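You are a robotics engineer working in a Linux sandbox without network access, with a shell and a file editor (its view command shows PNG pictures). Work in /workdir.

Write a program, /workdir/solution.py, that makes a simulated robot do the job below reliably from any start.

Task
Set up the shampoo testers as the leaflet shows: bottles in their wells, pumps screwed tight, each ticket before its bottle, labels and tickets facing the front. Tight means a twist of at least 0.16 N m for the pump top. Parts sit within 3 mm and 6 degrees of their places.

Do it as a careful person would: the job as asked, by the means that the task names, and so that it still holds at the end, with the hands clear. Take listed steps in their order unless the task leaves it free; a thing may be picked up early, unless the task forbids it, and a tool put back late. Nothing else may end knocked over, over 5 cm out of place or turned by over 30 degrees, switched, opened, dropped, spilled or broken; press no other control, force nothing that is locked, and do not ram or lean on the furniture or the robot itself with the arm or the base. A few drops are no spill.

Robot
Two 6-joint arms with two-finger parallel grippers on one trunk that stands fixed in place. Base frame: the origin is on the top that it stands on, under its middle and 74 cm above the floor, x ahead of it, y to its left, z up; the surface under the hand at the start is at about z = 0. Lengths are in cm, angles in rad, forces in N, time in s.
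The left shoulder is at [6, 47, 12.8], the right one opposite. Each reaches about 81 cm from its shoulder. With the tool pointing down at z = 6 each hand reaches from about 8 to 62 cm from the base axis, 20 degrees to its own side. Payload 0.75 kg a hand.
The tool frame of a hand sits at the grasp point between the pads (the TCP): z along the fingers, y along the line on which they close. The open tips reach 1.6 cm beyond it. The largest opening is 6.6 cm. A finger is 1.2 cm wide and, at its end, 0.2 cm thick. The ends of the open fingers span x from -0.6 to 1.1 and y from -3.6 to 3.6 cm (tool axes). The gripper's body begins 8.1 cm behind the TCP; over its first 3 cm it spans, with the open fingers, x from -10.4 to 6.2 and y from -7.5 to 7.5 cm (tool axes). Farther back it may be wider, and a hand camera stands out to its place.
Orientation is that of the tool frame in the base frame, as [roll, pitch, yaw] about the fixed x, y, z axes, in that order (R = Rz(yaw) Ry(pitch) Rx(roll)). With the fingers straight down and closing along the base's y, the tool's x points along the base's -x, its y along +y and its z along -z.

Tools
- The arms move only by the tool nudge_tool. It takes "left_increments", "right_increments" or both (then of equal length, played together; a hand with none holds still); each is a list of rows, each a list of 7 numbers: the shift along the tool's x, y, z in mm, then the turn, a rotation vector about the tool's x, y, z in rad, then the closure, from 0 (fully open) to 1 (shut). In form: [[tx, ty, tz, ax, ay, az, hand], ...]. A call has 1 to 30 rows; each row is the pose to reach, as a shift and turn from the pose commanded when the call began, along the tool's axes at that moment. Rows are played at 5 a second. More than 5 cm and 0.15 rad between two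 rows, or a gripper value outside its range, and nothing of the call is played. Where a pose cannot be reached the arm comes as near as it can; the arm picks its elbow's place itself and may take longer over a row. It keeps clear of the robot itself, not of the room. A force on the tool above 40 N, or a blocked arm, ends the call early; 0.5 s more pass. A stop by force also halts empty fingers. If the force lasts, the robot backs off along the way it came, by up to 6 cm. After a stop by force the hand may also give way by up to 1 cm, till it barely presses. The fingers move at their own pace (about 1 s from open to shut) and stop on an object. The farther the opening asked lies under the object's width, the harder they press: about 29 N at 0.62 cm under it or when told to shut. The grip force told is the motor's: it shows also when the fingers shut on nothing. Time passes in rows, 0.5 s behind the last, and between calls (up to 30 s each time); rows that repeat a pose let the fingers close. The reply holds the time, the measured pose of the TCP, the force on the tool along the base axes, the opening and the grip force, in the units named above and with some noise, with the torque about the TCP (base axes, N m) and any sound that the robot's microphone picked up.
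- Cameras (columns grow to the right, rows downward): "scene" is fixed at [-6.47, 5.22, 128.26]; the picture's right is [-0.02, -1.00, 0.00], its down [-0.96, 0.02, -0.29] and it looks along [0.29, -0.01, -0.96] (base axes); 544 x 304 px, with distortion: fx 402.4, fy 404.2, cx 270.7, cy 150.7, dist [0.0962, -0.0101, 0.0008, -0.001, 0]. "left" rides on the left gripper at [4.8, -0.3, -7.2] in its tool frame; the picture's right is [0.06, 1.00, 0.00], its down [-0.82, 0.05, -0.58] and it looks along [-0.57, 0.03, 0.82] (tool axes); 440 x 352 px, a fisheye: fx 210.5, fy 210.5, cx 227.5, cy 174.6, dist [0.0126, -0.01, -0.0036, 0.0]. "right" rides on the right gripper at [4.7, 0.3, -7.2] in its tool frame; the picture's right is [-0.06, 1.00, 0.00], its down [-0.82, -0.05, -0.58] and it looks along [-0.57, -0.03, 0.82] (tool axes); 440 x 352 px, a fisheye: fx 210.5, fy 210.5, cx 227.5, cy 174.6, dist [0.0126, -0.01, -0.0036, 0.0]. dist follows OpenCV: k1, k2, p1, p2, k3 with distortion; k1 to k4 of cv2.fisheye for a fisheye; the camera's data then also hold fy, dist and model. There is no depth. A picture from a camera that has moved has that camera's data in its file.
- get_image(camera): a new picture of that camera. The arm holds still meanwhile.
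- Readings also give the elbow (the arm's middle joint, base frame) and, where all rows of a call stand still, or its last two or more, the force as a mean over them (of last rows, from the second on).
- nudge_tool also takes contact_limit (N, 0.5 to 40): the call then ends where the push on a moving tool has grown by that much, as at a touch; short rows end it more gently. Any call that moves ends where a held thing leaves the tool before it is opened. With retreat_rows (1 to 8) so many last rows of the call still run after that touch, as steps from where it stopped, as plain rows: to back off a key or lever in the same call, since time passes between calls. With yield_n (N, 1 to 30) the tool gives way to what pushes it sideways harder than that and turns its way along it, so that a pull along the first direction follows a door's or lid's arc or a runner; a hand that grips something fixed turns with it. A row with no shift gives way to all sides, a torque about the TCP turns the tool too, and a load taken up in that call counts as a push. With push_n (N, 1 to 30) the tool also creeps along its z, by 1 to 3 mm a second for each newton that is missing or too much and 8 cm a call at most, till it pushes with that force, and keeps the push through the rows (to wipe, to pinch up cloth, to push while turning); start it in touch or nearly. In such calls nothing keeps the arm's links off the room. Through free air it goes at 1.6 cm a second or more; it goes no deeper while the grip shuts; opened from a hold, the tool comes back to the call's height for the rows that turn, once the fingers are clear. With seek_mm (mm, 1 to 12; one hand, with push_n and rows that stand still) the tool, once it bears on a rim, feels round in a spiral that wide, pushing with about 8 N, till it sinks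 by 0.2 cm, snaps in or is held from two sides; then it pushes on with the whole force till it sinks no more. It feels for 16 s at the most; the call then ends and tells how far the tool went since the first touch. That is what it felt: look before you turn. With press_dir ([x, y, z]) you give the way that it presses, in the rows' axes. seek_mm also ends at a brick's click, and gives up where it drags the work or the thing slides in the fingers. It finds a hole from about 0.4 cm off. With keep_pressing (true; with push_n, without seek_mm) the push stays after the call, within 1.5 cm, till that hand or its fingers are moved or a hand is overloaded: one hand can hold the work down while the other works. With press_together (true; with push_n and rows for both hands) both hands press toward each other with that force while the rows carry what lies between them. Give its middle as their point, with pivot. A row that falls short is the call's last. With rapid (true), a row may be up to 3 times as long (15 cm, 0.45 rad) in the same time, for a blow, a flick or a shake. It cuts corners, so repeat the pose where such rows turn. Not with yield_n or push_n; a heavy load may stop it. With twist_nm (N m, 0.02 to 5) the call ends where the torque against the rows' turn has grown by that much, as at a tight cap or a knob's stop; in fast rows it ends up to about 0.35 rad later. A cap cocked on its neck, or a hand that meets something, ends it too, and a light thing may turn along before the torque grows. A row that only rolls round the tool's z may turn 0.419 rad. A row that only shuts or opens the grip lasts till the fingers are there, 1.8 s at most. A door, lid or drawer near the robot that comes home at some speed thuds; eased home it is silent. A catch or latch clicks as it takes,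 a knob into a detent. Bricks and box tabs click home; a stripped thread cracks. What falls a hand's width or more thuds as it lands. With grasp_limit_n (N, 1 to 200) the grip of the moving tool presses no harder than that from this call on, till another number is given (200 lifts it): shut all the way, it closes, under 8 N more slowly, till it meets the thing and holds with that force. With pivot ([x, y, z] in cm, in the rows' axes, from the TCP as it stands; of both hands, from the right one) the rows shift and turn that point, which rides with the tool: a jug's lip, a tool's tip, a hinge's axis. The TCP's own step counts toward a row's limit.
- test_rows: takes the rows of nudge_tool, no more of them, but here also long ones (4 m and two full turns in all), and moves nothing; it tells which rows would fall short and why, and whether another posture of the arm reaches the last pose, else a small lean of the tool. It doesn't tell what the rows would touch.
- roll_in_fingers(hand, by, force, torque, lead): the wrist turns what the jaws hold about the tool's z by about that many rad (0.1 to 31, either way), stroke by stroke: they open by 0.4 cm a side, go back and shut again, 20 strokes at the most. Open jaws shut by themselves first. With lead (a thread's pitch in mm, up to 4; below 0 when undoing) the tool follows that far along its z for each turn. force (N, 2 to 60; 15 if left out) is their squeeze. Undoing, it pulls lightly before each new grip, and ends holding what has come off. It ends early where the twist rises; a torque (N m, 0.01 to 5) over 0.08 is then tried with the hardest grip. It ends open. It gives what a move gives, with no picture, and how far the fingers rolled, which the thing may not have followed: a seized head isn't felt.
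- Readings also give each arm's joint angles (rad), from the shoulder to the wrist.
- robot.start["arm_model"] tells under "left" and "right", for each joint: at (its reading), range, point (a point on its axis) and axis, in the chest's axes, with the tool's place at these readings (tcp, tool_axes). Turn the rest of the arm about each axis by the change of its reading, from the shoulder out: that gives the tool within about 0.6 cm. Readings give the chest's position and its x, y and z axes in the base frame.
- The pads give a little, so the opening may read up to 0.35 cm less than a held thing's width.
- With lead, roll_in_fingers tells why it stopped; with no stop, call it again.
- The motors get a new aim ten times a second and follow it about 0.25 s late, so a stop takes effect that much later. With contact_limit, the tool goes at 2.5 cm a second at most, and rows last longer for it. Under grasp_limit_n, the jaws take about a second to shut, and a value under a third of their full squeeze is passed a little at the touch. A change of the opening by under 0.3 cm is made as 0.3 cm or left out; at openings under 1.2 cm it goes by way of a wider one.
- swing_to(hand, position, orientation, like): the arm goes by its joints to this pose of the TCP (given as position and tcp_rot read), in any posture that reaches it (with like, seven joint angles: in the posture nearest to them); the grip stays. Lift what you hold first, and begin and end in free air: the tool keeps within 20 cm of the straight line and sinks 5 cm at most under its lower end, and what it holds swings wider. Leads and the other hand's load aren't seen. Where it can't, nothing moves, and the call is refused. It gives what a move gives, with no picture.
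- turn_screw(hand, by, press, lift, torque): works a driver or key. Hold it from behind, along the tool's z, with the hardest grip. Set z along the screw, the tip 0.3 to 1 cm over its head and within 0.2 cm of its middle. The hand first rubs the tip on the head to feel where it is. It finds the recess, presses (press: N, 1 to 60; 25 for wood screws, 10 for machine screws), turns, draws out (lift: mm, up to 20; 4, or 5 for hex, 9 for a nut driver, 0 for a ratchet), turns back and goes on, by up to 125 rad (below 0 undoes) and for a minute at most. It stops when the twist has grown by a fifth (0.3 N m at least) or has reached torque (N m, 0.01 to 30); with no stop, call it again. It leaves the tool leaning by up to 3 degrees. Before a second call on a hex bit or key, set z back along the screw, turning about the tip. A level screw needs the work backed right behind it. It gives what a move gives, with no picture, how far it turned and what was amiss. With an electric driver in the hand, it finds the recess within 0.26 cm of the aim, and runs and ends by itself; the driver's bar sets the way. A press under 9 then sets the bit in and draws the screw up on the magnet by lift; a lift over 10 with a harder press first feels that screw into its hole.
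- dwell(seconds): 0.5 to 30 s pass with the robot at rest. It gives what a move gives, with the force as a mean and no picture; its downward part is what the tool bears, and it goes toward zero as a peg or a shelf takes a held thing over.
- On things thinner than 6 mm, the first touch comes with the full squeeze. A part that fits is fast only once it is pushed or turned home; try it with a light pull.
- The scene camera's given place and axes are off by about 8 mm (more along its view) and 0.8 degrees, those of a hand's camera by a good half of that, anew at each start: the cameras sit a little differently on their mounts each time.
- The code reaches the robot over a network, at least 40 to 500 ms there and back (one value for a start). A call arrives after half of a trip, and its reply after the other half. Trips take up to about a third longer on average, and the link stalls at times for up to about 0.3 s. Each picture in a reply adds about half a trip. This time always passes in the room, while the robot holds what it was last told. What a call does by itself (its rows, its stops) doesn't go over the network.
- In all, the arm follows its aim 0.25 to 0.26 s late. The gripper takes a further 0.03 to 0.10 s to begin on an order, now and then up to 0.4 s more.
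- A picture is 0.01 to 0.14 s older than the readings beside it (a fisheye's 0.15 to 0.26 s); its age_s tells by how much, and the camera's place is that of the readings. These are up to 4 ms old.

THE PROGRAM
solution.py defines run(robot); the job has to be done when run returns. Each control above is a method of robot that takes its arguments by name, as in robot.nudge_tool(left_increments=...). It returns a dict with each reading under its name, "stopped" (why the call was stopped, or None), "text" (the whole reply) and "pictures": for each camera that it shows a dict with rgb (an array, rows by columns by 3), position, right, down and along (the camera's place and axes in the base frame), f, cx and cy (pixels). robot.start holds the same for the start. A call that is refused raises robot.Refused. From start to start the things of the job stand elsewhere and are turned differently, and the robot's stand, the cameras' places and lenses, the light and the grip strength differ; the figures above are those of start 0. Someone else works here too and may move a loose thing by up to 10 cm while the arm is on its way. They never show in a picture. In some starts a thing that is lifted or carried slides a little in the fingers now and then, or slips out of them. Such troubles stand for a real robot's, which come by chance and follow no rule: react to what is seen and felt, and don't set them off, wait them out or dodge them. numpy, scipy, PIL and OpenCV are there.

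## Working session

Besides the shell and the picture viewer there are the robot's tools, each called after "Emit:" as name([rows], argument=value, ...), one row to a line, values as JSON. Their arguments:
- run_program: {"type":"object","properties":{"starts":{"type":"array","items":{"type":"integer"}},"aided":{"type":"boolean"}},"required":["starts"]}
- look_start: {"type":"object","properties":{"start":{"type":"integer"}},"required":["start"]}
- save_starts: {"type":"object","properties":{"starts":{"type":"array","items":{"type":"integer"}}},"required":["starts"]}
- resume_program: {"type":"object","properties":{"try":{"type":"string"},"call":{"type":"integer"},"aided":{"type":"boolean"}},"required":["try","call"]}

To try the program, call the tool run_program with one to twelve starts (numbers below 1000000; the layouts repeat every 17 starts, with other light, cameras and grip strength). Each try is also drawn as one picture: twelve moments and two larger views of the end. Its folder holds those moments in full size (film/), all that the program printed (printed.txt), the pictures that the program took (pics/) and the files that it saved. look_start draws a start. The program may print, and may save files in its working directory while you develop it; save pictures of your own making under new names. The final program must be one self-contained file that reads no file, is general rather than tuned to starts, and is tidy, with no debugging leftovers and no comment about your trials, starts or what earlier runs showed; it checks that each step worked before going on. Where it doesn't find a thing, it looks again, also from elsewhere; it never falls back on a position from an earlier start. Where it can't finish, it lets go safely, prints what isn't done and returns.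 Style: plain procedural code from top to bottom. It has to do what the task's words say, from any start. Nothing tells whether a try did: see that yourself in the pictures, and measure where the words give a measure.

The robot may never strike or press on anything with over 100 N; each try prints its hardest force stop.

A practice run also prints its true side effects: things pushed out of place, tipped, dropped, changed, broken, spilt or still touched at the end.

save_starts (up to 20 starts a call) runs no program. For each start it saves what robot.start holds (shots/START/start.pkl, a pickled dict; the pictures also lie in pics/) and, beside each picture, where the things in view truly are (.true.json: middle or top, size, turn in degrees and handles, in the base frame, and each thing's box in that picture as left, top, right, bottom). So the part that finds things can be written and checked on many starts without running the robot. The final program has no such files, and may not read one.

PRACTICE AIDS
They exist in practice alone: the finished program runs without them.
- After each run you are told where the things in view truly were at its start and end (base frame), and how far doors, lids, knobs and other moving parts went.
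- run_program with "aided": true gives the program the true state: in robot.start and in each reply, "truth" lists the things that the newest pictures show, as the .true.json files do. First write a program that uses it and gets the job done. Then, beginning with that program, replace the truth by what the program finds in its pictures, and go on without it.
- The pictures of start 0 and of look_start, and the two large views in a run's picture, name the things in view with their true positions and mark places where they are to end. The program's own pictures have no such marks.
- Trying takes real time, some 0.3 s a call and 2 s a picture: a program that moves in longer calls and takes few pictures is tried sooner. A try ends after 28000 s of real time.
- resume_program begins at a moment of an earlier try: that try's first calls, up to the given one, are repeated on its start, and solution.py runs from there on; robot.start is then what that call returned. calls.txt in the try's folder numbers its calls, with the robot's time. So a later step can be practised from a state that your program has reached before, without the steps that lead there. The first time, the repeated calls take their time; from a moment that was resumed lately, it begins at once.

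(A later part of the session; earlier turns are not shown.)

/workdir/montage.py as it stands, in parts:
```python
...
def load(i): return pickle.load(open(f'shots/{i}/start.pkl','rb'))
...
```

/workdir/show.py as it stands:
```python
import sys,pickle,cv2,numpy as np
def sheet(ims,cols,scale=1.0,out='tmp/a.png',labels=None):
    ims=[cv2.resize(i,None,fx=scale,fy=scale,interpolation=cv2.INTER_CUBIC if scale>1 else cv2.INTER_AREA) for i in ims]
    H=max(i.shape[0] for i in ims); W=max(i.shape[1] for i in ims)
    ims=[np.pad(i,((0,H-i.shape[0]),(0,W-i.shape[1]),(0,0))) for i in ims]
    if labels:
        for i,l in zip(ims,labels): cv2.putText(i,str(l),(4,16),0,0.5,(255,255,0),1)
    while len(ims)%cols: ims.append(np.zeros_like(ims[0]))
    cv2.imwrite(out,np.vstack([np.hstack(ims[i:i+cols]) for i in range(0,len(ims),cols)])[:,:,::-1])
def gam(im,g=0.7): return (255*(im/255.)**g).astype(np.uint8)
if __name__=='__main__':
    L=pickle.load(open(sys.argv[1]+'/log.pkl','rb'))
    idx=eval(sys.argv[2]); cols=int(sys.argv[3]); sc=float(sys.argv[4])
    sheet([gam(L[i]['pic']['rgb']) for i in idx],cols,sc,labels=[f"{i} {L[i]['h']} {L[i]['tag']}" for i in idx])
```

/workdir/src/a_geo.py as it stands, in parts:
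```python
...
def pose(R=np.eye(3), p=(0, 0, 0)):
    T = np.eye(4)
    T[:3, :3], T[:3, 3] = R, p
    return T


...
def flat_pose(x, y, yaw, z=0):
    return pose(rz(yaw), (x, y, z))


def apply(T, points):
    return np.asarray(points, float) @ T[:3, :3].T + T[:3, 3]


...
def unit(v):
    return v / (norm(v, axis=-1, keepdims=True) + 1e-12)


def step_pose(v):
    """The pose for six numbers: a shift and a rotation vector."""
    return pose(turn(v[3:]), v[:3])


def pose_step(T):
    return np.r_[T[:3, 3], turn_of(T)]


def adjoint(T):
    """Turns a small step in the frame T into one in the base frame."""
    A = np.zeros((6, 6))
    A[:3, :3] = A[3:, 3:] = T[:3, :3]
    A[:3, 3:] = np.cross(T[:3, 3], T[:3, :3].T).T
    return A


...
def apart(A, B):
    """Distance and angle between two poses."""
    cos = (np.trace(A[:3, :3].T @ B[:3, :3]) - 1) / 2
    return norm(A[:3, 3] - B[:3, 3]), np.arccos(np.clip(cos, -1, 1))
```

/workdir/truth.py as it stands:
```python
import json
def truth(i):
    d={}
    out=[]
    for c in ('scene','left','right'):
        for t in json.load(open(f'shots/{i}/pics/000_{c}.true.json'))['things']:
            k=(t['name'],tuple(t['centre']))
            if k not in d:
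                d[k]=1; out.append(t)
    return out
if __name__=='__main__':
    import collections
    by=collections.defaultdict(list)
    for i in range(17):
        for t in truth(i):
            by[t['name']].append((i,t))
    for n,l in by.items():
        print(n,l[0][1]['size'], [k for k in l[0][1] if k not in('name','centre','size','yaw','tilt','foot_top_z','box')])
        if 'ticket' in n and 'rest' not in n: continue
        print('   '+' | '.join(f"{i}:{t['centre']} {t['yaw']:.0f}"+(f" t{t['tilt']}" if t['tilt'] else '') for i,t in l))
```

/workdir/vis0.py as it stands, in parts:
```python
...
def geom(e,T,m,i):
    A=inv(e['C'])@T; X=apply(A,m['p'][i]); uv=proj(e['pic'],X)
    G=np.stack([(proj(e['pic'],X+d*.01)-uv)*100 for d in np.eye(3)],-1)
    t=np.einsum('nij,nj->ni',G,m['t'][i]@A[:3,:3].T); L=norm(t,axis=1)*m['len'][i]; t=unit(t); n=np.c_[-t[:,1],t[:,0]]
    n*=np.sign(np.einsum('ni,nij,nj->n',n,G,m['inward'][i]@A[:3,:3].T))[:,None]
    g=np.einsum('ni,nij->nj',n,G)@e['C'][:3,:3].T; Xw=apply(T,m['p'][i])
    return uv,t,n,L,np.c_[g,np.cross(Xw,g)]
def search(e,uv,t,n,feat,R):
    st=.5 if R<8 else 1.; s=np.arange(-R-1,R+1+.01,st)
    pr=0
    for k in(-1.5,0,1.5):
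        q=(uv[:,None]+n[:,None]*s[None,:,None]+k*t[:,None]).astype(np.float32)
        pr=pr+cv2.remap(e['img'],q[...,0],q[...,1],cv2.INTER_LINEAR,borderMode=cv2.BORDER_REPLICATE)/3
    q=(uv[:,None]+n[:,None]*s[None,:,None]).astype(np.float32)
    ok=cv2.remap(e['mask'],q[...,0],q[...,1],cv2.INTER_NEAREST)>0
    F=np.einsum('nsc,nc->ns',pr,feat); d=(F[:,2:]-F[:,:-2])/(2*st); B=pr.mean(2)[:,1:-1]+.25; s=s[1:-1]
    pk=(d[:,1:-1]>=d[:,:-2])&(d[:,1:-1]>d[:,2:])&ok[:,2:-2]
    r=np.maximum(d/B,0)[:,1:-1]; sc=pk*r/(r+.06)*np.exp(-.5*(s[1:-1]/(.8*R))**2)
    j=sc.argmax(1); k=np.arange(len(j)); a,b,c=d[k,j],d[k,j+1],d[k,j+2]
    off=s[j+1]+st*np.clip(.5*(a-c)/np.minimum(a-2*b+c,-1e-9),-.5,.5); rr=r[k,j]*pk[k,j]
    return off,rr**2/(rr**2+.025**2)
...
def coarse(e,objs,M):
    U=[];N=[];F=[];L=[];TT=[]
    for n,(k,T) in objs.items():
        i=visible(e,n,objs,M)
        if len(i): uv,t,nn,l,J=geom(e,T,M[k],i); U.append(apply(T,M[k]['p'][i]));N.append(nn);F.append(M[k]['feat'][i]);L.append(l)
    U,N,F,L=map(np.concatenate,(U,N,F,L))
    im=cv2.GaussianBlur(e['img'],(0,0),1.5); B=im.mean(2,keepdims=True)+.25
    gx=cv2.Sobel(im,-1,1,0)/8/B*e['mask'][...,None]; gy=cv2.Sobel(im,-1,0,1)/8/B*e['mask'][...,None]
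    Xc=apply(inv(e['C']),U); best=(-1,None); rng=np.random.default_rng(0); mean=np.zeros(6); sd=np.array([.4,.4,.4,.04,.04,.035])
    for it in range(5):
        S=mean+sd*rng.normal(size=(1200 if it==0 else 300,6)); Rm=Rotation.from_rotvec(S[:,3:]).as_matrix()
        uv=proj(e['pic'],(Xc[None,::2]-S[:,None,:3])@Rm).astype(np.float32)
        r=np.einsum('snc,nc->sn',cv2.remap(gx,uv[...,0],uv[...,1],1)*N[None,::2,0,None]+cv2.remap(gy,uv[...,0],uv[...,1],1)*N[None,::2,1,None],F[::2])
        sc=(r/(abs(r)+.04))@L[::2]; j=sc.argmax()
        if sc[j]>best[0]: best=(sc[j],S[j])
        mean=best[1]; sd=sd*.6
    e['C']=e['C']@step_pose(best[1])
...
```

```bash
cd /workdir && cat > src/b_shapes.py <<'EOF'


# ---------------------------------------------------------------- shapes (cm)
# A shape is a set of convex solids and of outlines marked on their faces. Each edge carries
# the change of colour that is met on crossing it inwards. The front of a thing is its -y.

LIGHTER = np.ones(3) / 3
DARKER = -LIGHTER
WHITER = LIGHTER + [1, 0, -1]
HUES = {'fig': np.array([.4, -1, .6]), 'olive': np.array([-.2, 1, -.8]),
        'almond': np.array([.8, 0, -.8])}

STAND_TOP, WELL_PITCH, WELL_Y, SLOT_Y = 3.4, 9.5, 1.75, -4.65
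WELL_FLOOR, SLOT_FLOOR = 0.6, 1.7
BOTTLE_TOP, TICKET_TOP, COLLAR_RADIUS, TUBE_TIP = 10.5, 5.2, 1.55, -8.2
REST_PITCH, REST_FLOOR = 7.5, 0.5


def ring(hx, hy, r, z, x=0, y=0, n=6):
    """Corners of a level rectangle of these half sizes, rounded with the radius r."""
    angle = (np.arange(4)[:, None] + (np.arange(n) + .5) / n).ravel() * np.pi / 2
    sx, sy = np.repeat([1, -1, -1, 1], n), np.repeat([1, 1, -1, -1], n)
    return np.c_[x + sx * (hx - r) + r * np.cos(angle), y + sy * (hy - r) + r * np.sin(angle),
                 np.full(4 * n, z)]


def circle(r, z, x=0, y=0):
    return ring(r, r, r, z, x, y)


def rectangle(hx, hy, z, x=0, y=0):
    return ring(hx, hy, 0, z, x, y, 1)


def edge_samples(a, b, face1, face2, inward, contrast, marked, spacing):
    length = norm(b - a, axis=1)
    count = np.maximum(1, np.round(length / spacing)).astype(int)
    i = np.repeat(np.arange(len(a)), count)
    along = (np.arange(len(i)) - (np.cumsum(count) - count)[i] + .5) / count[i]
    return dict(point=a[i] + (b - a)[i] * along[:, None], tangent=unit(b - a)[i],
                face1=face1[i], face2=face2[i], inward=inward[i], length=(length / count)[i],
                contrast=np.tile(contrast, (len(i), 1)), marked=np.full(len(i), marked))


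def solid(rings, contrast, T=np.eye(4), spacing=0.3):
    """A convex solid through a stack of rings."""
    def rows(*arrays):
        return np.concatenate([a.reshape(-1, 3) for a in arrays])

    V = apply(T, np.array(rings))
    W = np.roll(V, -1, 1)
    sides = unit(np.cross(W[1:] - V[:-1], V[1:] - W[:-1]))
    cap = np.tile(T[:3, 2], (1, V.shape[1], 1))
    faces = np.concatenate([-cap, sides, cap])
    face1, face2 = rows(faces[:-1], np.roll(sides, 1, 1)), rows(faces[1:], sides)
    normals = rows(sides, -T[:3, 2], T[:3, 2])
    low, high = rows(V).min(0), rows(V).max(0)
    half = (high - low) / 2
    rounding = max(0, (half[0] + half[1] - (rows(V) @ [1, 1, 0]).max()
                       + (low + half)[:2].sum()) / (2 - np.sqrt(2)))
    return dict(edges=edge_samples(rows(V, V[:-1]), rows(W, V[1:]), face1, face2,
                                   -unit(face1 + face2), contrast, False, spacing),
                planes=np.c_[normals, (rows(V) @ normals.T).max(0)],
                box=np.r_[low + half, half, min(rounding, half[0], half[1])])


def block(hx, hy, bottom, top, contrast, x=0, y=0, spacing=0.4):
    return solid([rectangle(hx, hy, z, x, y) for z in (bottom, top)], contrast, spacing=spacing)


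def marking(outline, contrast, T=np.eye(4), spacing=0.3):
    """An outline on a face, such as the rim of a hole or of a label."""
    V = apply(T, outline)
    W = np.roll(V, -1, 0)
    face = np.tile(T[:3, 2], (len(V), 1))
    return dict(edges=edge_samples(V, W, face, face, unit(np.cross(face, W - V)), contrast,
                                   True, spacing))


def shape(parts):
    out = {key: np.concatenate([p['edges'][key] for p in parts]) for key in parts[0]['edges']}
    out['solids'] = [p['planes'] for p in parts if 'planes' in p]
    out['boxes'] = np.array([p['box'] for p in parts if 'box' in p])
    out['middle'] = (out['point'].min(0) + out['point'].max(0)) / 2
    out['radius'] = norm(out['point'] - out['middle'], axis=1).max()
    return out


def front_face(y):
    return pose(rx(np.pi / 2), (0, y, 0))


LEAFLET_FACE = pose(rx(rad(62)), (0, -9.65, 0))


def make_shapes():
    places = (-1, 0, 1)
    shapes = {
        'stand': shape(
            [block(14.5, 6.2, 0, STAND_TOP, DARKER)]
            + [marking(rectangle(2.36, 2.36, STAND_TOP, k * WELL_PITCH, WELL_Y), DARKER)
               for k in places]
            + [marking(rectangle(3.16, .24, STAND_TOP, k * WELL_PITCH, SLOT_Y), DARKER)
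               for k in places]),
        'rest': shape([block(12, 1.97, 0, 2.2, HUES['almond'])]),
        'holder': shape(
            [block(4, 11.4, 0, .4, WHITER), block(2.2, 11.4, 9.4, 9.8, WHITER)]
            + [block(2.2, .2, .4, 9.4, WHITER, y=y) for y in (-11.2, 11.2)]
            + [marking(circle(.6, 9.8, y=k * 7.55), DARKER) for k in places]),
        'leaflet': shape([solid([rectangle(21, 15, z, y=15) for z in (-.2, 0)], WHITER,
                                LEAFLET_FACE, spacing=1)])}
    pump = [solid([circle(.12, TUBE_TIP), circle(.2, -8.05), circle(.2, -2)], WHITER),
            solid([circle(.2, -2.1), circle(.46, -1.5), circle(.46, .05)], WHITER),
            solid([circle(COLLAR_RADIUS, 0), circle(COLLAR_RADIUS, 1.75), circle(1.43, 1.87)],
                  WHITER),
            solid([circle(1.15, 2.27), circle(1.15, 3.1), circle(.95, 3.3)], WHITER),
            solid([ring(.3, .28, .15, z, n=3) for z in (1, 2.95)], WHITER,
                  pose(rx(np.pi / 2), (0, 0, 2.9)))]
    shapes['pump'], shapes['pump axis'] = shape(pump), shape(pump[:-1])
    for name, hue in HUES.items():
        bottle = [solid([ring(2.05, 2.05, .87, 0), ring(2.16, 2.16, .97, .15),
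                         ring(2.16, 2.16, .97, 8.55), ring(2.08, 2.08, 1.05, 8.71),
                         ring(1.2, 1.2, 1.15, 9.65)], hue),
                  solid([circle(1.09, 9.4), circle(1.09, BOTTLE_TOP)], hue),
                  marking(circle(.75, BOTTLE_TOP), DARKER),
                  marking(rectangle(1.41, 2.75, 0, y=5.65), -hue, front_face(-2.17))]
        ticket = [block(3, .15, 0, TICKET_TOP, hue, spacing=.2),
                  marking(rectangle(2.35, 1.03, 0, y=3.48), -hue, front_face(-.16))]
        shapes[name + ' bottle'], shapes[name + ' body'] = shape(bottle), shape(bottle[:-1])
        shapes[name + ' ticket'], shapes[name + ' card'] = shape(ticket), shape(ticket[:-1])
    return shapes


SHAPES = make_shapes()
EOF
cat > src/c_arm.py <<'EOF'


# ---------------------------------------------------------------- the arms' geometry
# Joints: waist, shoulder, elbow, forearm roll, wrist pitch, wrist roll. The left arm mirrors
# the right one. Only postures with the elbow up and a positive wrist pitch are used.

MIRROR = {'left': -1, 'right': 1}
OTHER = {'left': 'right', 'right': 'left'}
SHOULDER = {'left': np.array([6, 47, 12.8]), 'right': np.array([6, -47, 12.8])}
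UPPER_ARM, FOREARM, WRIST_TO_TCP, ELBOW_KINK = 30.594, 30.0, 19.98, 0.1974
JOINT_LOW = np.array([-1.0, -1.6, 0.38, -2.85, 0.3, -2.95])
JOINT_HIGH = np.array([2.2, 1.15, 2.95, 2.85, 2.1, 2.95])
FULL_OPENING = 6.6
DOWN = ry(np.pi)

# A finger from tip to root: z, half width along x, thickness along y.
FINGER = np.array([[1.6, .55, .25], [-1, 1.35, 1.3], [-4.3, 2.7, 2.45], [-5.6, 2.7, 2.6],
                   [-8, 2, 2.6]])
# Spheres (x, y, z, radius) that fill a finger, and the rest of the hand.
FINGER_SPHERES = np.array([[s * x, y, z, r] for s in (-1, 1) for x, y, z, r in [
    (.4, .12, 1.45, .17), (.48, .25, .85, .28), (.55, .42, .15, .42), (.68, .62, -.8, .62),
    (.95, .85, -2, .85), (1.3, 1.15, -3.5, 1.12), (1.5, 1.35, -5.2, 1.28), (.9, 1.4, -7, 1.3)]])
HAND_SPHERES = np.array(
    [[x, y, -9.1, 1.5] for x in (-.8, .8) for y in np.linspace(-6.3, 6.3, 7)]
    + [[5.2, 0, -7.7, 1.3], [3.3, 0, -8.7, .8], [-1, 0, -11.5, 3.5], [-6, 0, -12.5, 2],
       [-10.4, 0, -11.7, 3.3], [0, 0, -15.5, 4.8], [0, 0, -20, 5.2]])


def links(side, q):
    """The tool's pose, the joints' axes and a point on each axis."""
    m = MIRROR[side]
    waist = rz(m * q[0])
    elbow = SHOULDER[side] + UPPER_ARM * waist @ ry(q[1] + ELBOW_KINK)[:, 2]
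    forearm = waist @ ry(q[1] + q[2])
    wrist = elbow + FOREARM * forearm[:, 2]
    rolled = forearm @ rz(m * q[3])
    R = rolled @ ry(q[4]) @ rz(m * q[5])
    axes = np.array([[0, 0, m], waist[:, 1], waist[:, 1], m * forearm[:, 2], rolled[:, 1],
                     m * R[:, 2]])
    points = np.array([SHOULDER[side], SHOULDER[side], elbow, wrist, wrist, wrist])
    return pose(R, wrist + WRIST_TO_TCP * R[:, 2]), axes, points


def forward(side, q):
    return links(side, q)[0]


def inverse(side, T):
    """The joint angles for a pose of the tool; not-a-number where it is out of reach."""
    m = MIRROR[side]
    wrist = T[:3, 3] - WRIST_TO_TCP * T[:3, 2] - SHOULDER[side]
    cos = (wrist @ wrist - UPPER_ARM ** 2 - FOREARM ** 2) / (2 * UPPER_ARM * FOREARM)
    if abs(cos) > 1:
        return np.full(6, np.nan)
    bend, waist = np.arccos(cos), np.arctan2(wrist[1], wrist[0])
    lean = (np.arctan2(np.hypot(wrist[0], wrist[1]), wrist[2])
            - np.arctan2(FOREARM * np.sin(bend), UPPER_ARM + FOREARM * cos))
    M = (rz(waist) @ ry(lean + bend)).T @ T[:3, :3]
    return np.array([m * waist, lean - ELBOW_KINK, bend + ELBOW_KINK,
                     m * np.arctan2(M[1, 2], M[0, 2]), np.arccos(np.clip(M[2, 2], -1, 1)),
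                     m * np.arctan2(M[2, 1], -M[2, 0])])


def joint_room(q):
    """How far the nearest joint is from the end of its range; below 0 if out of reach."""
    return -1 if np.isnan(q[0]) else np.minimum(q - JOINT_LOW, JOINT_HIGH - q).min()


def arm_spheres(side, q, opening):
    """Spheres that fill the fingers, the hand and the arm, in this order."""
    T, _, points = links(side, q)
    finger = FINGER_SPHERES + [0, opening / 2, 0, 0]
    hand = np.r_[finger, finger * [1, -1, 1, 1], HAND_SPHERES]
    along = np.linspace(0, 1, 6)[:-1, None]
    arm = np.r_[points[2] + along * (points[3] - points[2]),
                points[1] + along * (points[2] - points[1])]
    return np.c_[np.r_[apply(T, hand[:, :3]), arm],
                 np.r_[hand[:, 3], [6.5, 5, 3.5, 3.5, 4, 7, 4, 4, 4, 4.5]]]
EOF
cat > src/d_belief.py <<'EOF'


# ---------------------------------------------------------------- what the robot believes
# Hands, cameras and things form a tree of poses, kept up to date by one Kalman filter. It also
# learns how far the joints' readings and the cameras' mounts are off.

nodes = {}
belief = {}
FIXED = 1e-4


def spread(shift_cm, turn_deg):
    """A covariance from standard deviations, given as one value or one for each axis."""
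    return np.diag(np.r_[np.ones(3) * shift_cm, np.ones(3) * rad(turn_deg)] ** 2)


def loose_on_top(name_or_pose, shift_cm, turn_deg):
    """The covariance, in its own frame, of a thing that may slide and turn on a level top."""
    T = place(name_or_pose) if isinstance(name_or_pose, str) else name_or_pose
    A = adjoint(pose(T[:3, :3].T))
    return A @ spread((shift_cm, shift_cm, FIXED), (FIXED, FIXED, turn_deg)) @ A.T


def add_node(name, T, covariance, parent=None, kind=None):
    if name not in nodes:
        first = len(belief['P'])
        belief['P'] = np.pad(belief['P'], (0, 6))
        nodes[name] = dict(slot=slice(first, first + 6))
    node, P = nodes[name], belief['P']
    node.update(T=T, parent=parent, kind=kind)
    P[node['slot']], P[:, node['slot']] = 0, 0
    P[node['slot'], node['slot']] = covariance


def forget(name):
    if name in nodes:
        nodes[name]['kind'] = None


def things():
    return [name for name, node in nodes.items() if node['kind']]


def true_joints(side):
    node = nodes[side + ' arm']
    return node['read'] + node['offsets']


def place(name):
    """The pose in the base frame."""
    if name is None:
        return np.eye(4)
    node = nodes[name]
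    if 'offsets' in node:
        return forward(node['side'], true_joints(node['side']))
    return place(node['parent']) @ node['T']


def relative(name, to):
    return inv(place(to)) @ place(name)


def sensitivity(name):
    """How the pose in the base frame follows each number of the filter."""
    if name is None:
        return np.zeros((6, len(belief['P'])))
    node = nodes[name]
    S = sensitivity(node['parent'])
    if 'offsets' in node:
        _, axes, points = links(node['side'], true_joints(node['side']))
        S[:, node['slot']] = np.c_[np.cross(points, axes), axes].T
    else:
        S[:, node['slot']] = adjoint(place(name))
    return S


def relative_sensitivity(name, to):
    return inv(adjoint(place(name))) @ (sensitivity(name) - sensitivity(to))


def uncertainty(name, to=None):
    B = relative_sensitivity(name, to)
    return B @ belief['P'] @ B.T + 1e-12 * np.eye(6)


def loosen(name, covariance):
    slot = nodes[name]['slot']
    belief['P'][slot, slot] += covariance


def attach(name, parent, covariance):
    """From now on the thing moves with this parent."""
    node, F = nodes[name], np.eye(len(belief['P']))
    F[node['slot']] = relative_sensitivity(name, parent)
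    node.update(T=relative(name, parent), parent=parent)
    belief['P'] = F @ belief['P'] @ F.T
    loosen(name, covariance)


def accept(name, to, T, covariance):
    """Takes in a better pose T of one node in the frame of another, with its covariance."""
    B, before = relative_sensitivity(name, to), uncertainty(name, to)
    gain = belief['P'] @ B.T @ inv(before)
    for _ in range(3):
        change = gain @ pose_step(inv(relative(name, to)) @ T)
        for node in nodes.values():
            if 'offsets' in node:
                node['offsets'] = node['offsets'] + change[node['slot']]
            else:
                node['T'] = node['T'] @ step_pose(change[node['slot']])
    P = belief['P'] - gain @ (before - covariance) @ gain.T
    belief['P'] = (P + P.T) / 2


HAND_PLAY = spread(0.05, 0.12)


def reading(reply, side):
    R = Rotation.from_euler('xyz', reply[side + '_tcp_rot']).as_matrix()
    return pose(R, reply[side + '_position'])


def take_readings(reply):
    """Notes where the hands are now; a hand's own small play is new after a longer move."""
    for side in MIRROR:
        arm, hand, P = nodes[side + ' arm'], nodes[side], belief['P']
        before = place(side)
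        joints = inverse(side, reading(reply, side))
        if np.isnan(joints[0]):
            joints = np.delete(reply[side + '_joint angles'], 2)
        arm.update(read=joints, opening=reply[side + '_opening'])
        distance, angle = apart(before, place(side))
        keep = 0.95 * np.exp(-distance / 8 - angle / 0.4)
        hand['T'] = step_pose(keep * pose_step(hand['T']))
        P[hand['slot']] *= keep
        P[:, hand['slot']] *= keep
        loosen(side, (1 - keep ** 2) * HAND_PLAY)


def camera_pose(picture):
    axes = np.array([picture['right'], picture['down'], picture['along']]).T
    return pose(Rotation.from_matrix(axes).as_matrix(), picture['position'])


def begin_belief(start):
    nodes.clear()
    belief['P'] = np.zeros((0, 0))
    add_node('scene camera', camera_pose(start['pictures']['scene']), spread((.8, .8, 1.5), .8))
    for side in MIRROR:
        add_node(side + ' arm', None, np.diag(rad([.8, .5, .6, 2.2, 1.8, 2.6]) ** 2))
        nodes[side + ' arm'].update(side=side, offsets=np.zeros(6),
                                    read=np.delete(start[side + '_joint angles'], 2))
        add_node(side, np.eye(4), HAND_PLAY, side + ' arm')
        mount = inv(reading(start, side)) @ camera_pose(start['pictures'][side])
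        add_node(side + ' camera', mount, spread((.3, .3, .7), .4), side)
    take_readings(start)
EOF
cat > src/e_match.py <<'EOF'


# ---------------------------------------------------------------- matching shapes to pictures

def project(view, X):
    """Pixels of points that are given in the camera's frame."""
    x, y, z, k = X[..., 0], X[..., 1], X[..., 2], view['dist']
    if view['model'] == 'fisheye':
        r = np.hypot(x, y) + 1e-9
        t = np.arctan2(r, z)
        s = np.minimum(t, 1.5) ** 2
        scale = t * (1 + s * (k[0] + s * (k[1] + s * (k[2] + s * k[3])))) / r
        u, v = x * scale, y * scale
    else:
        a, b = x / np.maximum(z, 1e-3), y / np.maximum(z, 1e-3)
        s = np.minimum(a * a + b * b, 2)
        scale = 1 + s * (k[0] + s * (k[1] + s * k[4]))
        u = a * scale + 2 * k[2] * a * b + k[3] * (s + 2 * a * a)
        v = b * scale + k[2] * (s + 2 * b * b) + 2 * k[3] * a * b
    uv = np.stack([view['cx'] + view['f'] * u, view['cy'] + view['fy'] * v], -1)
    return np.clip(uv, -2000, 2000).astype(np.float32)


def pixels(view, points):
    return project(view, apply(inv(view['pose']), points))


def sample(image, uv, how=cv2.INTER_LINEAR):
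    if uv.ndim == 2:
        return sample(image, uv[None], how)[0]
    return cv2.remap(image, uv.astype(np.float32), None, how)


def free_pixels(view, camera):
    """Marks the pixels that show neither the lens's rim nor the robot."""
    mask = np.ones(view['rgb'].shape[:2], np.uint8)
    if view['model'] == 'fisheye':
        rows, columns = np.indices(mask.shape)
        mask[np.hypot(columns - view['cx'], rows - view['cy']) > 1.08 * view['f']] = 0
    for side in MIRROR:
        opening = nodes[side + ' arm']['opening']
        if side == camera:
            z = np.linspace(FINGER[0, 0], FINGER[-1, 0], 25)
            width, depth = (np.interp(-z, -FINGER[:, 0], FINGER[:, k]) for k in (1, 2))
            for sign in (-1, 1):
                corners = np.array([np.c_[s * width, sign * (opening / 2 + t * depth), z]
                                    for s in (-1, 1) for t in (0, 1)])
                uv = pixels(view, apply(place(side), corners)).astype(np.int32)
                for k in range(len(z) - 1):
                    cv2.fillConvexPoly(mask, cv2.convexHull(uv[:, k:k + 2].reshape(-1, 2)), 0)
        else:
            for sphere in arm_spheres(side, true_joints(side), opening):
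                X = apply(inv(view['pose']), sphere[:3])
                if X[2] > 3:
                    size = 1.15 * view['f'] * sphere[3] / norm(X)
                    cv2.circle(mask, tuple(project(view, X).astype(int)), int(size + 1), 0, -1)
    return cv2.erode(mask, np.ones((7, 7), np.uint8), borderValue=0)


def make_view(picture, camera):
    """A picture made ready for matching: the top's colour is scaled to (1, 1, 1)."""
    view = dict(picture, camera=camera, pose=place(camera + ' camera'))
    view['mask'] = free_pixels(view, camera)
    image = picture['rgb'].astype(np.float32)
    seen = image[view['mask'] > 0]
    bright = seen[seen.mean(1) >= np.median(seen.mean(1))] + 1
    cast = np.median(bright / bright.mean(1, keepdims=True), 0)
    view['image'] = cv2.GaussianBlur(image / cast / np.median(bright.mean(1)), (0, 0), 0.7)
    soft = cv2.GaussianBlur(view['image'], (0, 0), 1.3)
    weight = (view['mask'] / 8 / (soft.mean(2) + .25))[..., None].astype(np.float32)
    view['slopes'] = [cv2.Sobel(soft, -1, *axis) * weight for axis in ((1, 0), (0, 1))]
    if camera in MIRROR:
        view['read'] = nodes[camera + ' arm']['read']
    return view


def blocked(eye, points, kind, T):
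    """Which lines of sight from the eye to the points pass through this thing."""
    form, back = SHAPES[kind], inv(T)
    eye, points = apply(back, eye), apply(back, points)
    rays = unit(points - eye)
    near = np.flatnonzero(norm(np.cross(form['middle'] - eye, rays), axis=1) < form['radius'])
    hit = np.zeros(len(points), bool)
    for planes in form['solids'] if len(near) else []:
        a = planes[:, :3] @ eye - planes[:, 3] + .02
        b = points[near] @ planes[:, :3].T - planes[:, 3] + .02
        t = a / np.where(a == b, 1e-9, a - b)
        enters = np.where((a > 0) & (b <= 0), t, 0).max(1)
        leaves = np.where((a <= 0) & (b > 0), t, 1).min(1)
        hit[near] |= (enters < leaves) & ~((a > 0) & (b > 0)).any(1)
    return hit


def visible_edges(view, kind, T, others):
    """The samples of the thing's outline and markings that this view should show."""
    form, eye = SHAPES[kind], view['pose'][:3, 3]
    sight = unit(apply(inv(T), eye) - form['point'])
    facing1, facing2 = (sight * form['face1']).sum(1), (sight * form['face2']).sum(1)
    i = np.flatnonzero(np.where(form['marked'], facing1 > .2, facing1 * facing2 < 0))
    if len(i):
        i = i[sample(view['mask'], pixels(view, apply(T, form['point'][i])), cv2.INTER_NEAREST) > 0]
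    outline = ~form['marked'][i, None]
    beside = form['point'][i] - outline * (.03 * form['inward'][i] + 40 * sight[i])
    i = i[~blocked(eye, apply(T, beside), kind, T)]
    for other in others:
        i = i[~blocked(eye, apply(T, form['point'][i]), *other)]
    return i


def edge_geometry(view, kind, T, i):
    """Pixels, inward normals, weights and Jacobians (for a step in the thing's frame)."""
    form, A = SHAPES[kind], inv(view['pose']) @ T
    points = form['point'][i]
    uv = project(view, apply(A, points))
    G = np.stack([project(view, apply(A, points + d)) - uv for d in np.eye(3) / 50], -1) * 50
    tangent = np.einsum('nij,nj->ni', G, form['tangent'][i])
    weight = np.minimum(norm(tangent, axis=1) * form['length'][i], 4) / 4
    normal = unit(tangent)[:, ::-1] * [-1, 1]
    normal *= np.sign(np.einsum('ni,nij,nj->n', normal, G, form['inward'][i]))[:, None]
    pull = np.einsum('ni,nij->nj', normal, G)
    return uv, normal, weight, np.c_[pull, np.cross(points, pull)]


def find_edges(view, uv, normal, contrast, reach):
    """Offsets along the normals to the likeliest edges, and how clear those are (0 to 1)."""
    step = 0.5
    offsets = np.arange(-reach - 1, reach + 1.01, step)
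    line = uv[:, None] + normal[:, None] * offsets[:, None]
    sideways = (normal[:, ::-1] * [-1, 1])[:, None]
    profile = sum(sample(view['image'], line + k * sideways) for k in (-1.5, 0, 1.5)) / 3
    value = np.einsum('nsc,nc->ns', profile, contrast)
    slope = (value[:, 2:] - value[:, :-2]) / (2 * step)
    peak = ((slope[:, 1:-1] >= slope[:, :-2]) & (slope[:, 1:-1] > slope[:, 2:])
            & (sample(view['mask'], line[:, 2:-2], cv2.INTER_NEAREST) > 0))
    strength = peak * np.maximum(slope[:, 1:-1], 0) / (profile.mean(2)[:, 2:-2] + .25)
    offsets = offsets[2:-2]
    j = (strength / (strength + .06) * np.exp(-.8 * (offsets / reach) ** 2)).argmax(1)
    k = np.arange(len(j))
    a, b, c = slope[k, j], slope[k, j + 1], slope[k, j + 2]
    fraction = np.clip(.5 * (a - c) / np.minimum(a - 2 * b + c, -1e-9), -.5, .5)
    return offsets[j] + step * fraction, strength[k, j] ** 2 / (strength[k, j] ** 2 + .02 ** 2)


def edge_scores(views, kind, T, others, steps):
    """How well the edges fit for each of these steps away from the pose T."""
    form, total = SHAPES[kind], np.zeros(len(steps))
    turns = Rotation.from_rotvec(steps[:, 3:]).as_matrix()
    for view in views:
        i = visible_edges(view, kind, T, others)
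        i = i[::1 + len(i) // 160]
        if len(i):
            _, normal, weight, _ = edge_geometry(view, kind, T, i)
            moved = form['point'][i] @ turns.transpose(0, 2, 1) + steps[:, None, :3]
            uv = project(view, apply(inv(view['pose']) @ T, moved))
            response = sum(np.einsum('snc,nc->sn', sample(view['slopes'][k], uv),
                                     form['contrast'][i] * normal[:, k, None]) for k in (0, 1))
            total += response / (abs(response) + .04) @ weight
    return total


def search_widely(views, kind, T, covariance, others, tries):
    """The best of many poses drawn from the uncertainty, narrowed down round by round."""
    random = np.random.default_rng(0)
    values, vectors = np.linalg.eigh(covariance)
    root = vectors * np.sqrt(np.maximum(values, 0))
    best = np.zeros((1, 6))
    for scale in (1.2, .6, .35, .2, .1):
        draws = np.repeat(best, tries // len(best), 0)
        draws = np.r_[best, draws + scale * random.normal(size=draws.shape)]
        scores = edge_scores(views, kind, T, others, draws @ root.T)
        scores -= .004 * abs(scores).max() * (draws ** 2).sum(1)
        best = draws[np.argsort(-scores)[:6]]
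        tries = max(tries // 2, 180)
    return root @ best[0]


MATCH_FLOOR = spread(0.03, 0.15)


def match(views, kind, T, covariance, others=()):
    """Fits a thing's pose to the views, given a guess and its covariance.

    Returns the pose, its covariance, the share of the edges that were found and their amount."""
    covariance = covariance + 1e-10 * np.eye(6)
    form, doubt, shown = SHAPES[kind], 0, []
    for view in views:
        i = visible_edges(view, kind, T, others)
        if len(i) >= 8:
            J = edge_geometry(view, kind, T, i)[3]
            doubt = max(doubt, np.sqrt(np.einsum('ni,ij,nj->n', J, covariance, J).mean()))
            shown.append(view)
    nothing = dict(T=T, covariance=covariance, quality=0, amount=0)
    if not shown:
        return nothing
    change = np.zeros(6)
    if doubt > 1.5:
        tries = int(np.clip(200 * doubt, 400, 2400))
        change = search_widely(shown, kind, T, covariance, others, tries)
    for reach in (5, 4, 3, 2, 2) if doubt > 1.5 else (4, 3, 2, 2):
        found = []
        for view in shown:
            guess = T @ step_pose(change)
            i = visible_edges(view, kind, guess, others)
            if len(i):
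                uv, normal, weight, J = edge_geometry(view, kind, guess, i)
                found.append((J, weight) + find_edges(view, uv, normal, form['contrast'][i], reach))
        if not found:
            return nothing
        J, weight, offset, clear = (np.concatenate(column) for column in zip(*found))
        target = offset + J @ change
        for _ in range(4):
            w = weight * clear / (1 + ((target - J @ change) / (reach / 4)) ** 2)
            H = J.T @ (J * w[:, None])
            damp = np.eye(6) - H @ inv(H + inv(MATCH_FLOOR))
            after = inv(inv(covariance) + damp @ H)
            change = after @ damp @ (J.T @ (w * target))
    quality = (weight * clear) @ (abs(target - J @ change) < 1) / weight.sum()
    return dict(T=T @ step_pose(change), covariance=(after + after.T) / 2, quality=quality,
                amount=weight.sum())


def surroundings(but=()):
    return [(nodes[name]['kind'], place(name)) for name in things() if name not in but]


def track(view, name, least=0.5):
    """Matches a known thing in a new view and learns from it if it is there. Returns the fit."""
    camera = view['camera'] + ' camera'
    view['pose'] = place(camera)
    fit = match([view], nodes[name]['kind'], place(name), uncertainty(name, camera),
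                surroundings([name]))
    fit['good'] = fit['quality'] >= least and fit['amount'] >= 12
    if fit['good']:
        accept(name, camera, inv(view['pose']) @ fit['T'], fit['covariance'])
        view['pose'] = place(camera)
    return fit
EOF
cat > lib.py <<'EOF'
import glob as _g
for _f in sorted(_g.glob('/workdir/src/*.py')): exec(compile(open(_f).read(),_f,'exec'))
EOF
cat > dbg.py <<'EOF'
from lib import *
from show import sheet, gam
import pickle, json, time
np.set_printoptions(linewidth=200,suppress=True,precision=2)
def overlay(view,objs,scale=2):
    im=gam(view['rgb']); 
    if 'mask' in view: im=np.where(view['mask'][...,None]>0,im,(im*.6+[0,0,40]).astype(np.uint8))
    im=cv2.resize(im,None,fx=scale,fy=scale,interpolation=cv2.INTER_CUBIC)
    for k,(kind,T) in enumerate(objs):
        i=visible_edges(view,kind,T,objs[:k]+objs[k+1:])
        if len(i):
          for u in pixels(view,apply(T,SHAPES[kind]['point'][i])): cv2.circle(im,tuple(np.round((u+.5)*scale-.5).astype(int)),1 if scale>2 else 0,(255,0,0),-1)
    return im
def truth_pose(t):
    return flat_pose(t['centre'][0],t['centre'][1],rad(t['yaw']),t['foot_top_z'][0])
def truth_kind(t):
    n=t['name']; hue=[k for k in HUES if k in n]
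    if hue: return hue[0]+(' bottle' if 'tester' in n else ' ticket')
    return {'tester stand':'stand','ticket rest':'rest','pump holder':'holder','leaflet':'leaflet','pump top':'pump'}.get(n)
EOF
cat > t8.py <<'EOF'
from dbg import *
from truth import truth
for st in (2,13):
    s=pickle.load(open(f'shots/{st}/start.pkl','rb')); begin_belief(s)
    L=pickle.load(open(f'runs/008_start{st}/log.pkl','rb'))
    tr={truth_kind(t):truth_pose(t) for t in truth(st) if truth_kind(t) not in(None,'pump','leaflet')}
    rng=np.random.default_rng(st)
    for k,T in tr.items():
        T=T@step_pose(rng.normal(size=6)*[.7,.7,0,0,0,.02]) if 'ticket' not in k else T
        add_node(k,T,loose_on_top(T,1,2),None,k)
    for n,e in enumerate(L[1:]):
        if n%22>7: continue
        take_readings(e['r']); t=time.time(); v=make_view(e['pic'],e['h']); t1=time.time()-t
        out=[]
        for k in ['stand','rest','holder']+[h+' bottle' for h in HUES]+[h+' ticket' for h in HUES]:
            f=track(v,k); out.append(f"{f['quality']:.2f}/{f['amount']:3.0f}")
        print(e['h'][0],' '.join(out),f'{t1:.2f} {time.time()-t:.2f}',np.sqrt(np.diag(uncertainty(e['h'],'stand')))[:3])
    for h in MIRROR: print(np.degrees(nodes[h+' arm']['offsets']),nodes[h+' camera']['T'][:3,3])
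    print({k:(pose_step(inv(T)@place(k))[[0,1,5]]*[1,1,57]).round(1).tolist() for k,T in tr.items()})
EOF
python3 t8.py
```

```text
l 0.87/189 0.92/ 43 0.83/ 44 0.71/ 68 0.10/  6 0.84/ 59 0.89/ 16 0.72/ 14 0.87/ 18 0.02 0.37 [0.32 0.25 0.29]
l 0.89/253 0.88/ 58 0.79/115 0.00/  0 0.00/  0 0.00/  0 0.78/ 15 0.77/ 20 0.79/ 19 0.02 0.10 [0.24 0.15 0.24]
l 0.87/194 0.86/ 40 0.77/148 0.00/  0 0.00/  0 0.00/  0 0.92/  7 0.88/ 20 0.00/  0 0.02 0.06 [0.13 0.1  0.16]
l 0.99/214 0.93/ 27 0.75/106 0.00/  0 0.00/  0 0.00/  0 0.92/ 15 0.84/ 19 0.00/  0 0.02 0.07 [0.07 0.07 0.12]
l 0.87/187 0.95/ 46 0.83/146 0.00/  0 0.00/  0 0.00/  0 0.00/  0 0.85/ 24 0.00/  0 0.02 0.06 [0.08 0.06 0.1 ]
l 0.96/273 0.94/ 31 0.69/ 70 0.00/  0 0.00/  0 0.00/  0 0.92/  5 0.89/ 21 0.00/  0 0.02 0.06 [0.08 0.06 0.09]
l 0.89/340 0.93/ 37 0.65/ 41 0.00/  0 0.70/ 24 0.00/  0 0.93/ 13 0.87/ 22 0.00/  0 0.02 0.09 [0.07 0.05 0.07]
l 0.98/223 0.96/ 92 0.74/138 0.00/  0 0.00/  0 0.00/  0 0.95/ 25 0.84/ 20 0.83/ 27 0.02 0.08 [0.07 0.05 0.07]
r 0.80/159 0.84/ 51 0.93/127 0.64/ 32 0.00/  0 0.76/ 49 0.61/ 10 0.36/ 14 0.44/  8 0.02 0.13 [0.31 0.23 0.31]
r 0.82/274 0.84/ 34 0.00/  0 0.67/ 38 0.54/ 58 0.63/ 27 0.77/ 15 0.52/ 18 0.93/ 12 0.02 0.11 [0.22 0.17 0.2 ]
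r 0.92/244 0.79/ 46 0.00/  0 0.44/ 27 0.59/ 63 0.83/ 60 0.19/  4 0.62/ 20 0.86/  7 0.02 0.11 [0.1  0.07 0.13]
r 0.80/192 0.85/ 53 0.88/113 0.00/  0 0.77/ 10 0.00/  0 0.63/ 10 0.46/ 13 0.45/  8 0.02 0.08 [0.08 0.08 0.08]
r 0.94/152 0.81/ 47 0.90/108 0.00/  0 0.00/  0 0.80/ 26 0.27/  9 0.37/ 13 0.23/  7 0.02 0.08 [0.07 0.07 0.08]
r 0.89/290 0.66/ 38 0.94/ 36 0.64/ 15 0.00/  0 0.71/ 58 0.78/  9 0.00/  0 0.84/ 13 0.02 0.08 [0.07 0.06 0.08]
r 0.77/224 0.86/ 61 0.90/ 50 0.46/ 12 0.00/  0 0.75/ 51 0.51/ 11 0.64/ 16 0.60/  9 0.02 0.08 [0.06 0.06 0.07]
r 0.82/186 0.89/ 68 0.91/ 75 0.00/  0 0.00/  0 0.77/ 52 0.67/ 13 0.56/ 15 0.67/ 11 0.02 0.08 [0.07 0.06 0.06]
[-0.5   0.13 -0.1   1.67 -2.11  1.05] [ 4.41 -0.4  -7.04]
[-0.75 -0.43  0.24  1.71 -1.46  0.83] [ 5.28  0.13 -7.14]
{'stand': [0.1, 0.7, -0.3], 'fig bottle': [0.0, 0.8, -0.8], 'fig ticket': [0.4, 0.6, -0.3], 'olive bottle': [0.4, 0.7, 0.1], 'olive ticket': [0.3, 0.6, -0.3], 'almond bottle': [0.7, -0.2, -0.9], 'almond ticket': [0.2, 0.6, -0.2], 'holder': [0.0, 0.7, 0.2], 'rest': [0.4, 0.5, -0.1]}
l 0.97/280 0.69/ 70 0.95/ 19 0.63/ 18 0.80/ 61 0.82/ 29 0.87/  5 0.72/ 15 0.69/ 15 0.02 0.32 [0.29 0.3  0.32]
l 0.88/298 0.77/ 39 0.78/103 0.54/ 27 0.68/ 73 0.00/  0 0.75/ 18 0.59/  7 0.74/ 17 0.02 0.11 [0.22 0.2  0.25]
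l 0.91/188 0.94/ 55 0.84/ 91 0.71/ 44 0.00/  0 0.97/ 59 0.88/ 11 0.52/  5 0.84/ 15 0.02 0.09 [0.18 0.12 0.14]
l 0.97/245 0.78/ 55 0.70/ 33 0.00/  0 0.00/  0 0.00/  0 0.82/ 18 0.64/ 15 0.75/ 21 0.02 0.10 [0.06 0.08 0.09]
l 0.84/210 0.95/ 62 0.83/ 77 0.00/  0 0.00/  0 0.00/  0 0.93/ 18 0.68/ 16 0.75/  9 0.02 0.07 [0.06 0.07 0.09]
l 0.98/202 0.95/ 76 0.67/121 0.56/ 66 0.00/  0 0.00/  0 0.91/ 14 0.75/ 11 0.87/ 20 0.02 0.09 [0.05 0.06 0.08]
l 0.83/210 0.50/ 71 0.80/114 0.00/  0 0.00/  0 0.00/  0 0.93/ 23 0.78/ 13 0.90/  5 0.02 0.07 [0.05 0.05 0.08]
l 0.97/296 0.73/ 70 0.79/172 0.00/  0 0.85/ 12 0.00/  0 0.92/ 20 0.77/ 16 0.82/  9 0.02 0.08 [0.05 0.05 0.07]
r 0.94/187 0.79/ 47 0.69/ 65 0.60/ 46 0.52/ 25 0.61/ 43 0.67/ 16 0.47/ 19 0.56/ 13 0.02 0.18 [0.29 0.21 0.27]
r 0.88/145 0.65/ 65 0.83/ 94 0.60/  5 0.00/  0 0.67/ 43 0.72/ 15 0.54/ 17 0.60/ 13 0.02 0.11 [0.23 0.18 0.16]
r 0.82/276 0.85/ 35 0.00/  0 0.61/ 58 0.69/ 65 0.64/ 38 0.81/ 21 0.75/ 18 0.72/ 17 0.02 0.10 [0.18 0.14 0.15]
r 0.92/277 0.91/ 65 0.00/  0 0.53/ 46 0.68/ 77 0.85/ 25 0.82/  9 0.70/ 27 0.80/ 20 0.02 0.11 [0.09 0.07 0.11]
r 0.94/268 0.84/ 61 0.93/ 20 0.00/  0 0.68/ 27 0.00/  0 0.83/ 19 0.56/ 11 0.67/ 17 0.02 0.08 [0.08 0.06 0.08]
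r 0.97/133 0.56/ 53 0.93/ 71 0.00/  0 0.00/  0 0.90/ 10 0.66/ 14 0.54/ 16 0.59/ 12 0.02 0.08 [0.07 0.07 0.07]
r 0.87/285 0.83/ 49 0.94/ 19 0.58/  5 0.00/  0 0.74/ 50 0.78/ 10 0.47/  6 0.66/ 16 0.02 0.08 [0.06 0.06 0.07]
r 0.82/214 0.70/ 75 0.67/  7 0.00/  0 0.00/  0 0.80/ 31 0.75/ 16 0.54/ 17 0.62/ 14 0.02 0.08 [0.06 0.06 0.07]
[-0.45 -0.31  0.22  1.15 -0.16  0.03] [ 4.93 -0.2  -7.66]
[ 0.59  0.01 -0.31 -1.76  0.44 -2.06] [ 5.1   0.8  -7.96]
{'stand': [0.1, 0.0, -0.2], 'fig bottle': [0.0, 0.0, -0.8], 'fig ticket': [0.1, -0.0, -0.3], 'olive bottle': [-0.1, 0.2, 0.4], 'olive ticket': [0.2, -0.1, -0.3], 'almond bottle': [0.1, 0.1, 1.0], 'almond ticket': [-0.1, -0.1, 0.2], 'holder': [0.3, 0.1, -0.2], 'rest': [0.1, -0.1, -0.3]}
```

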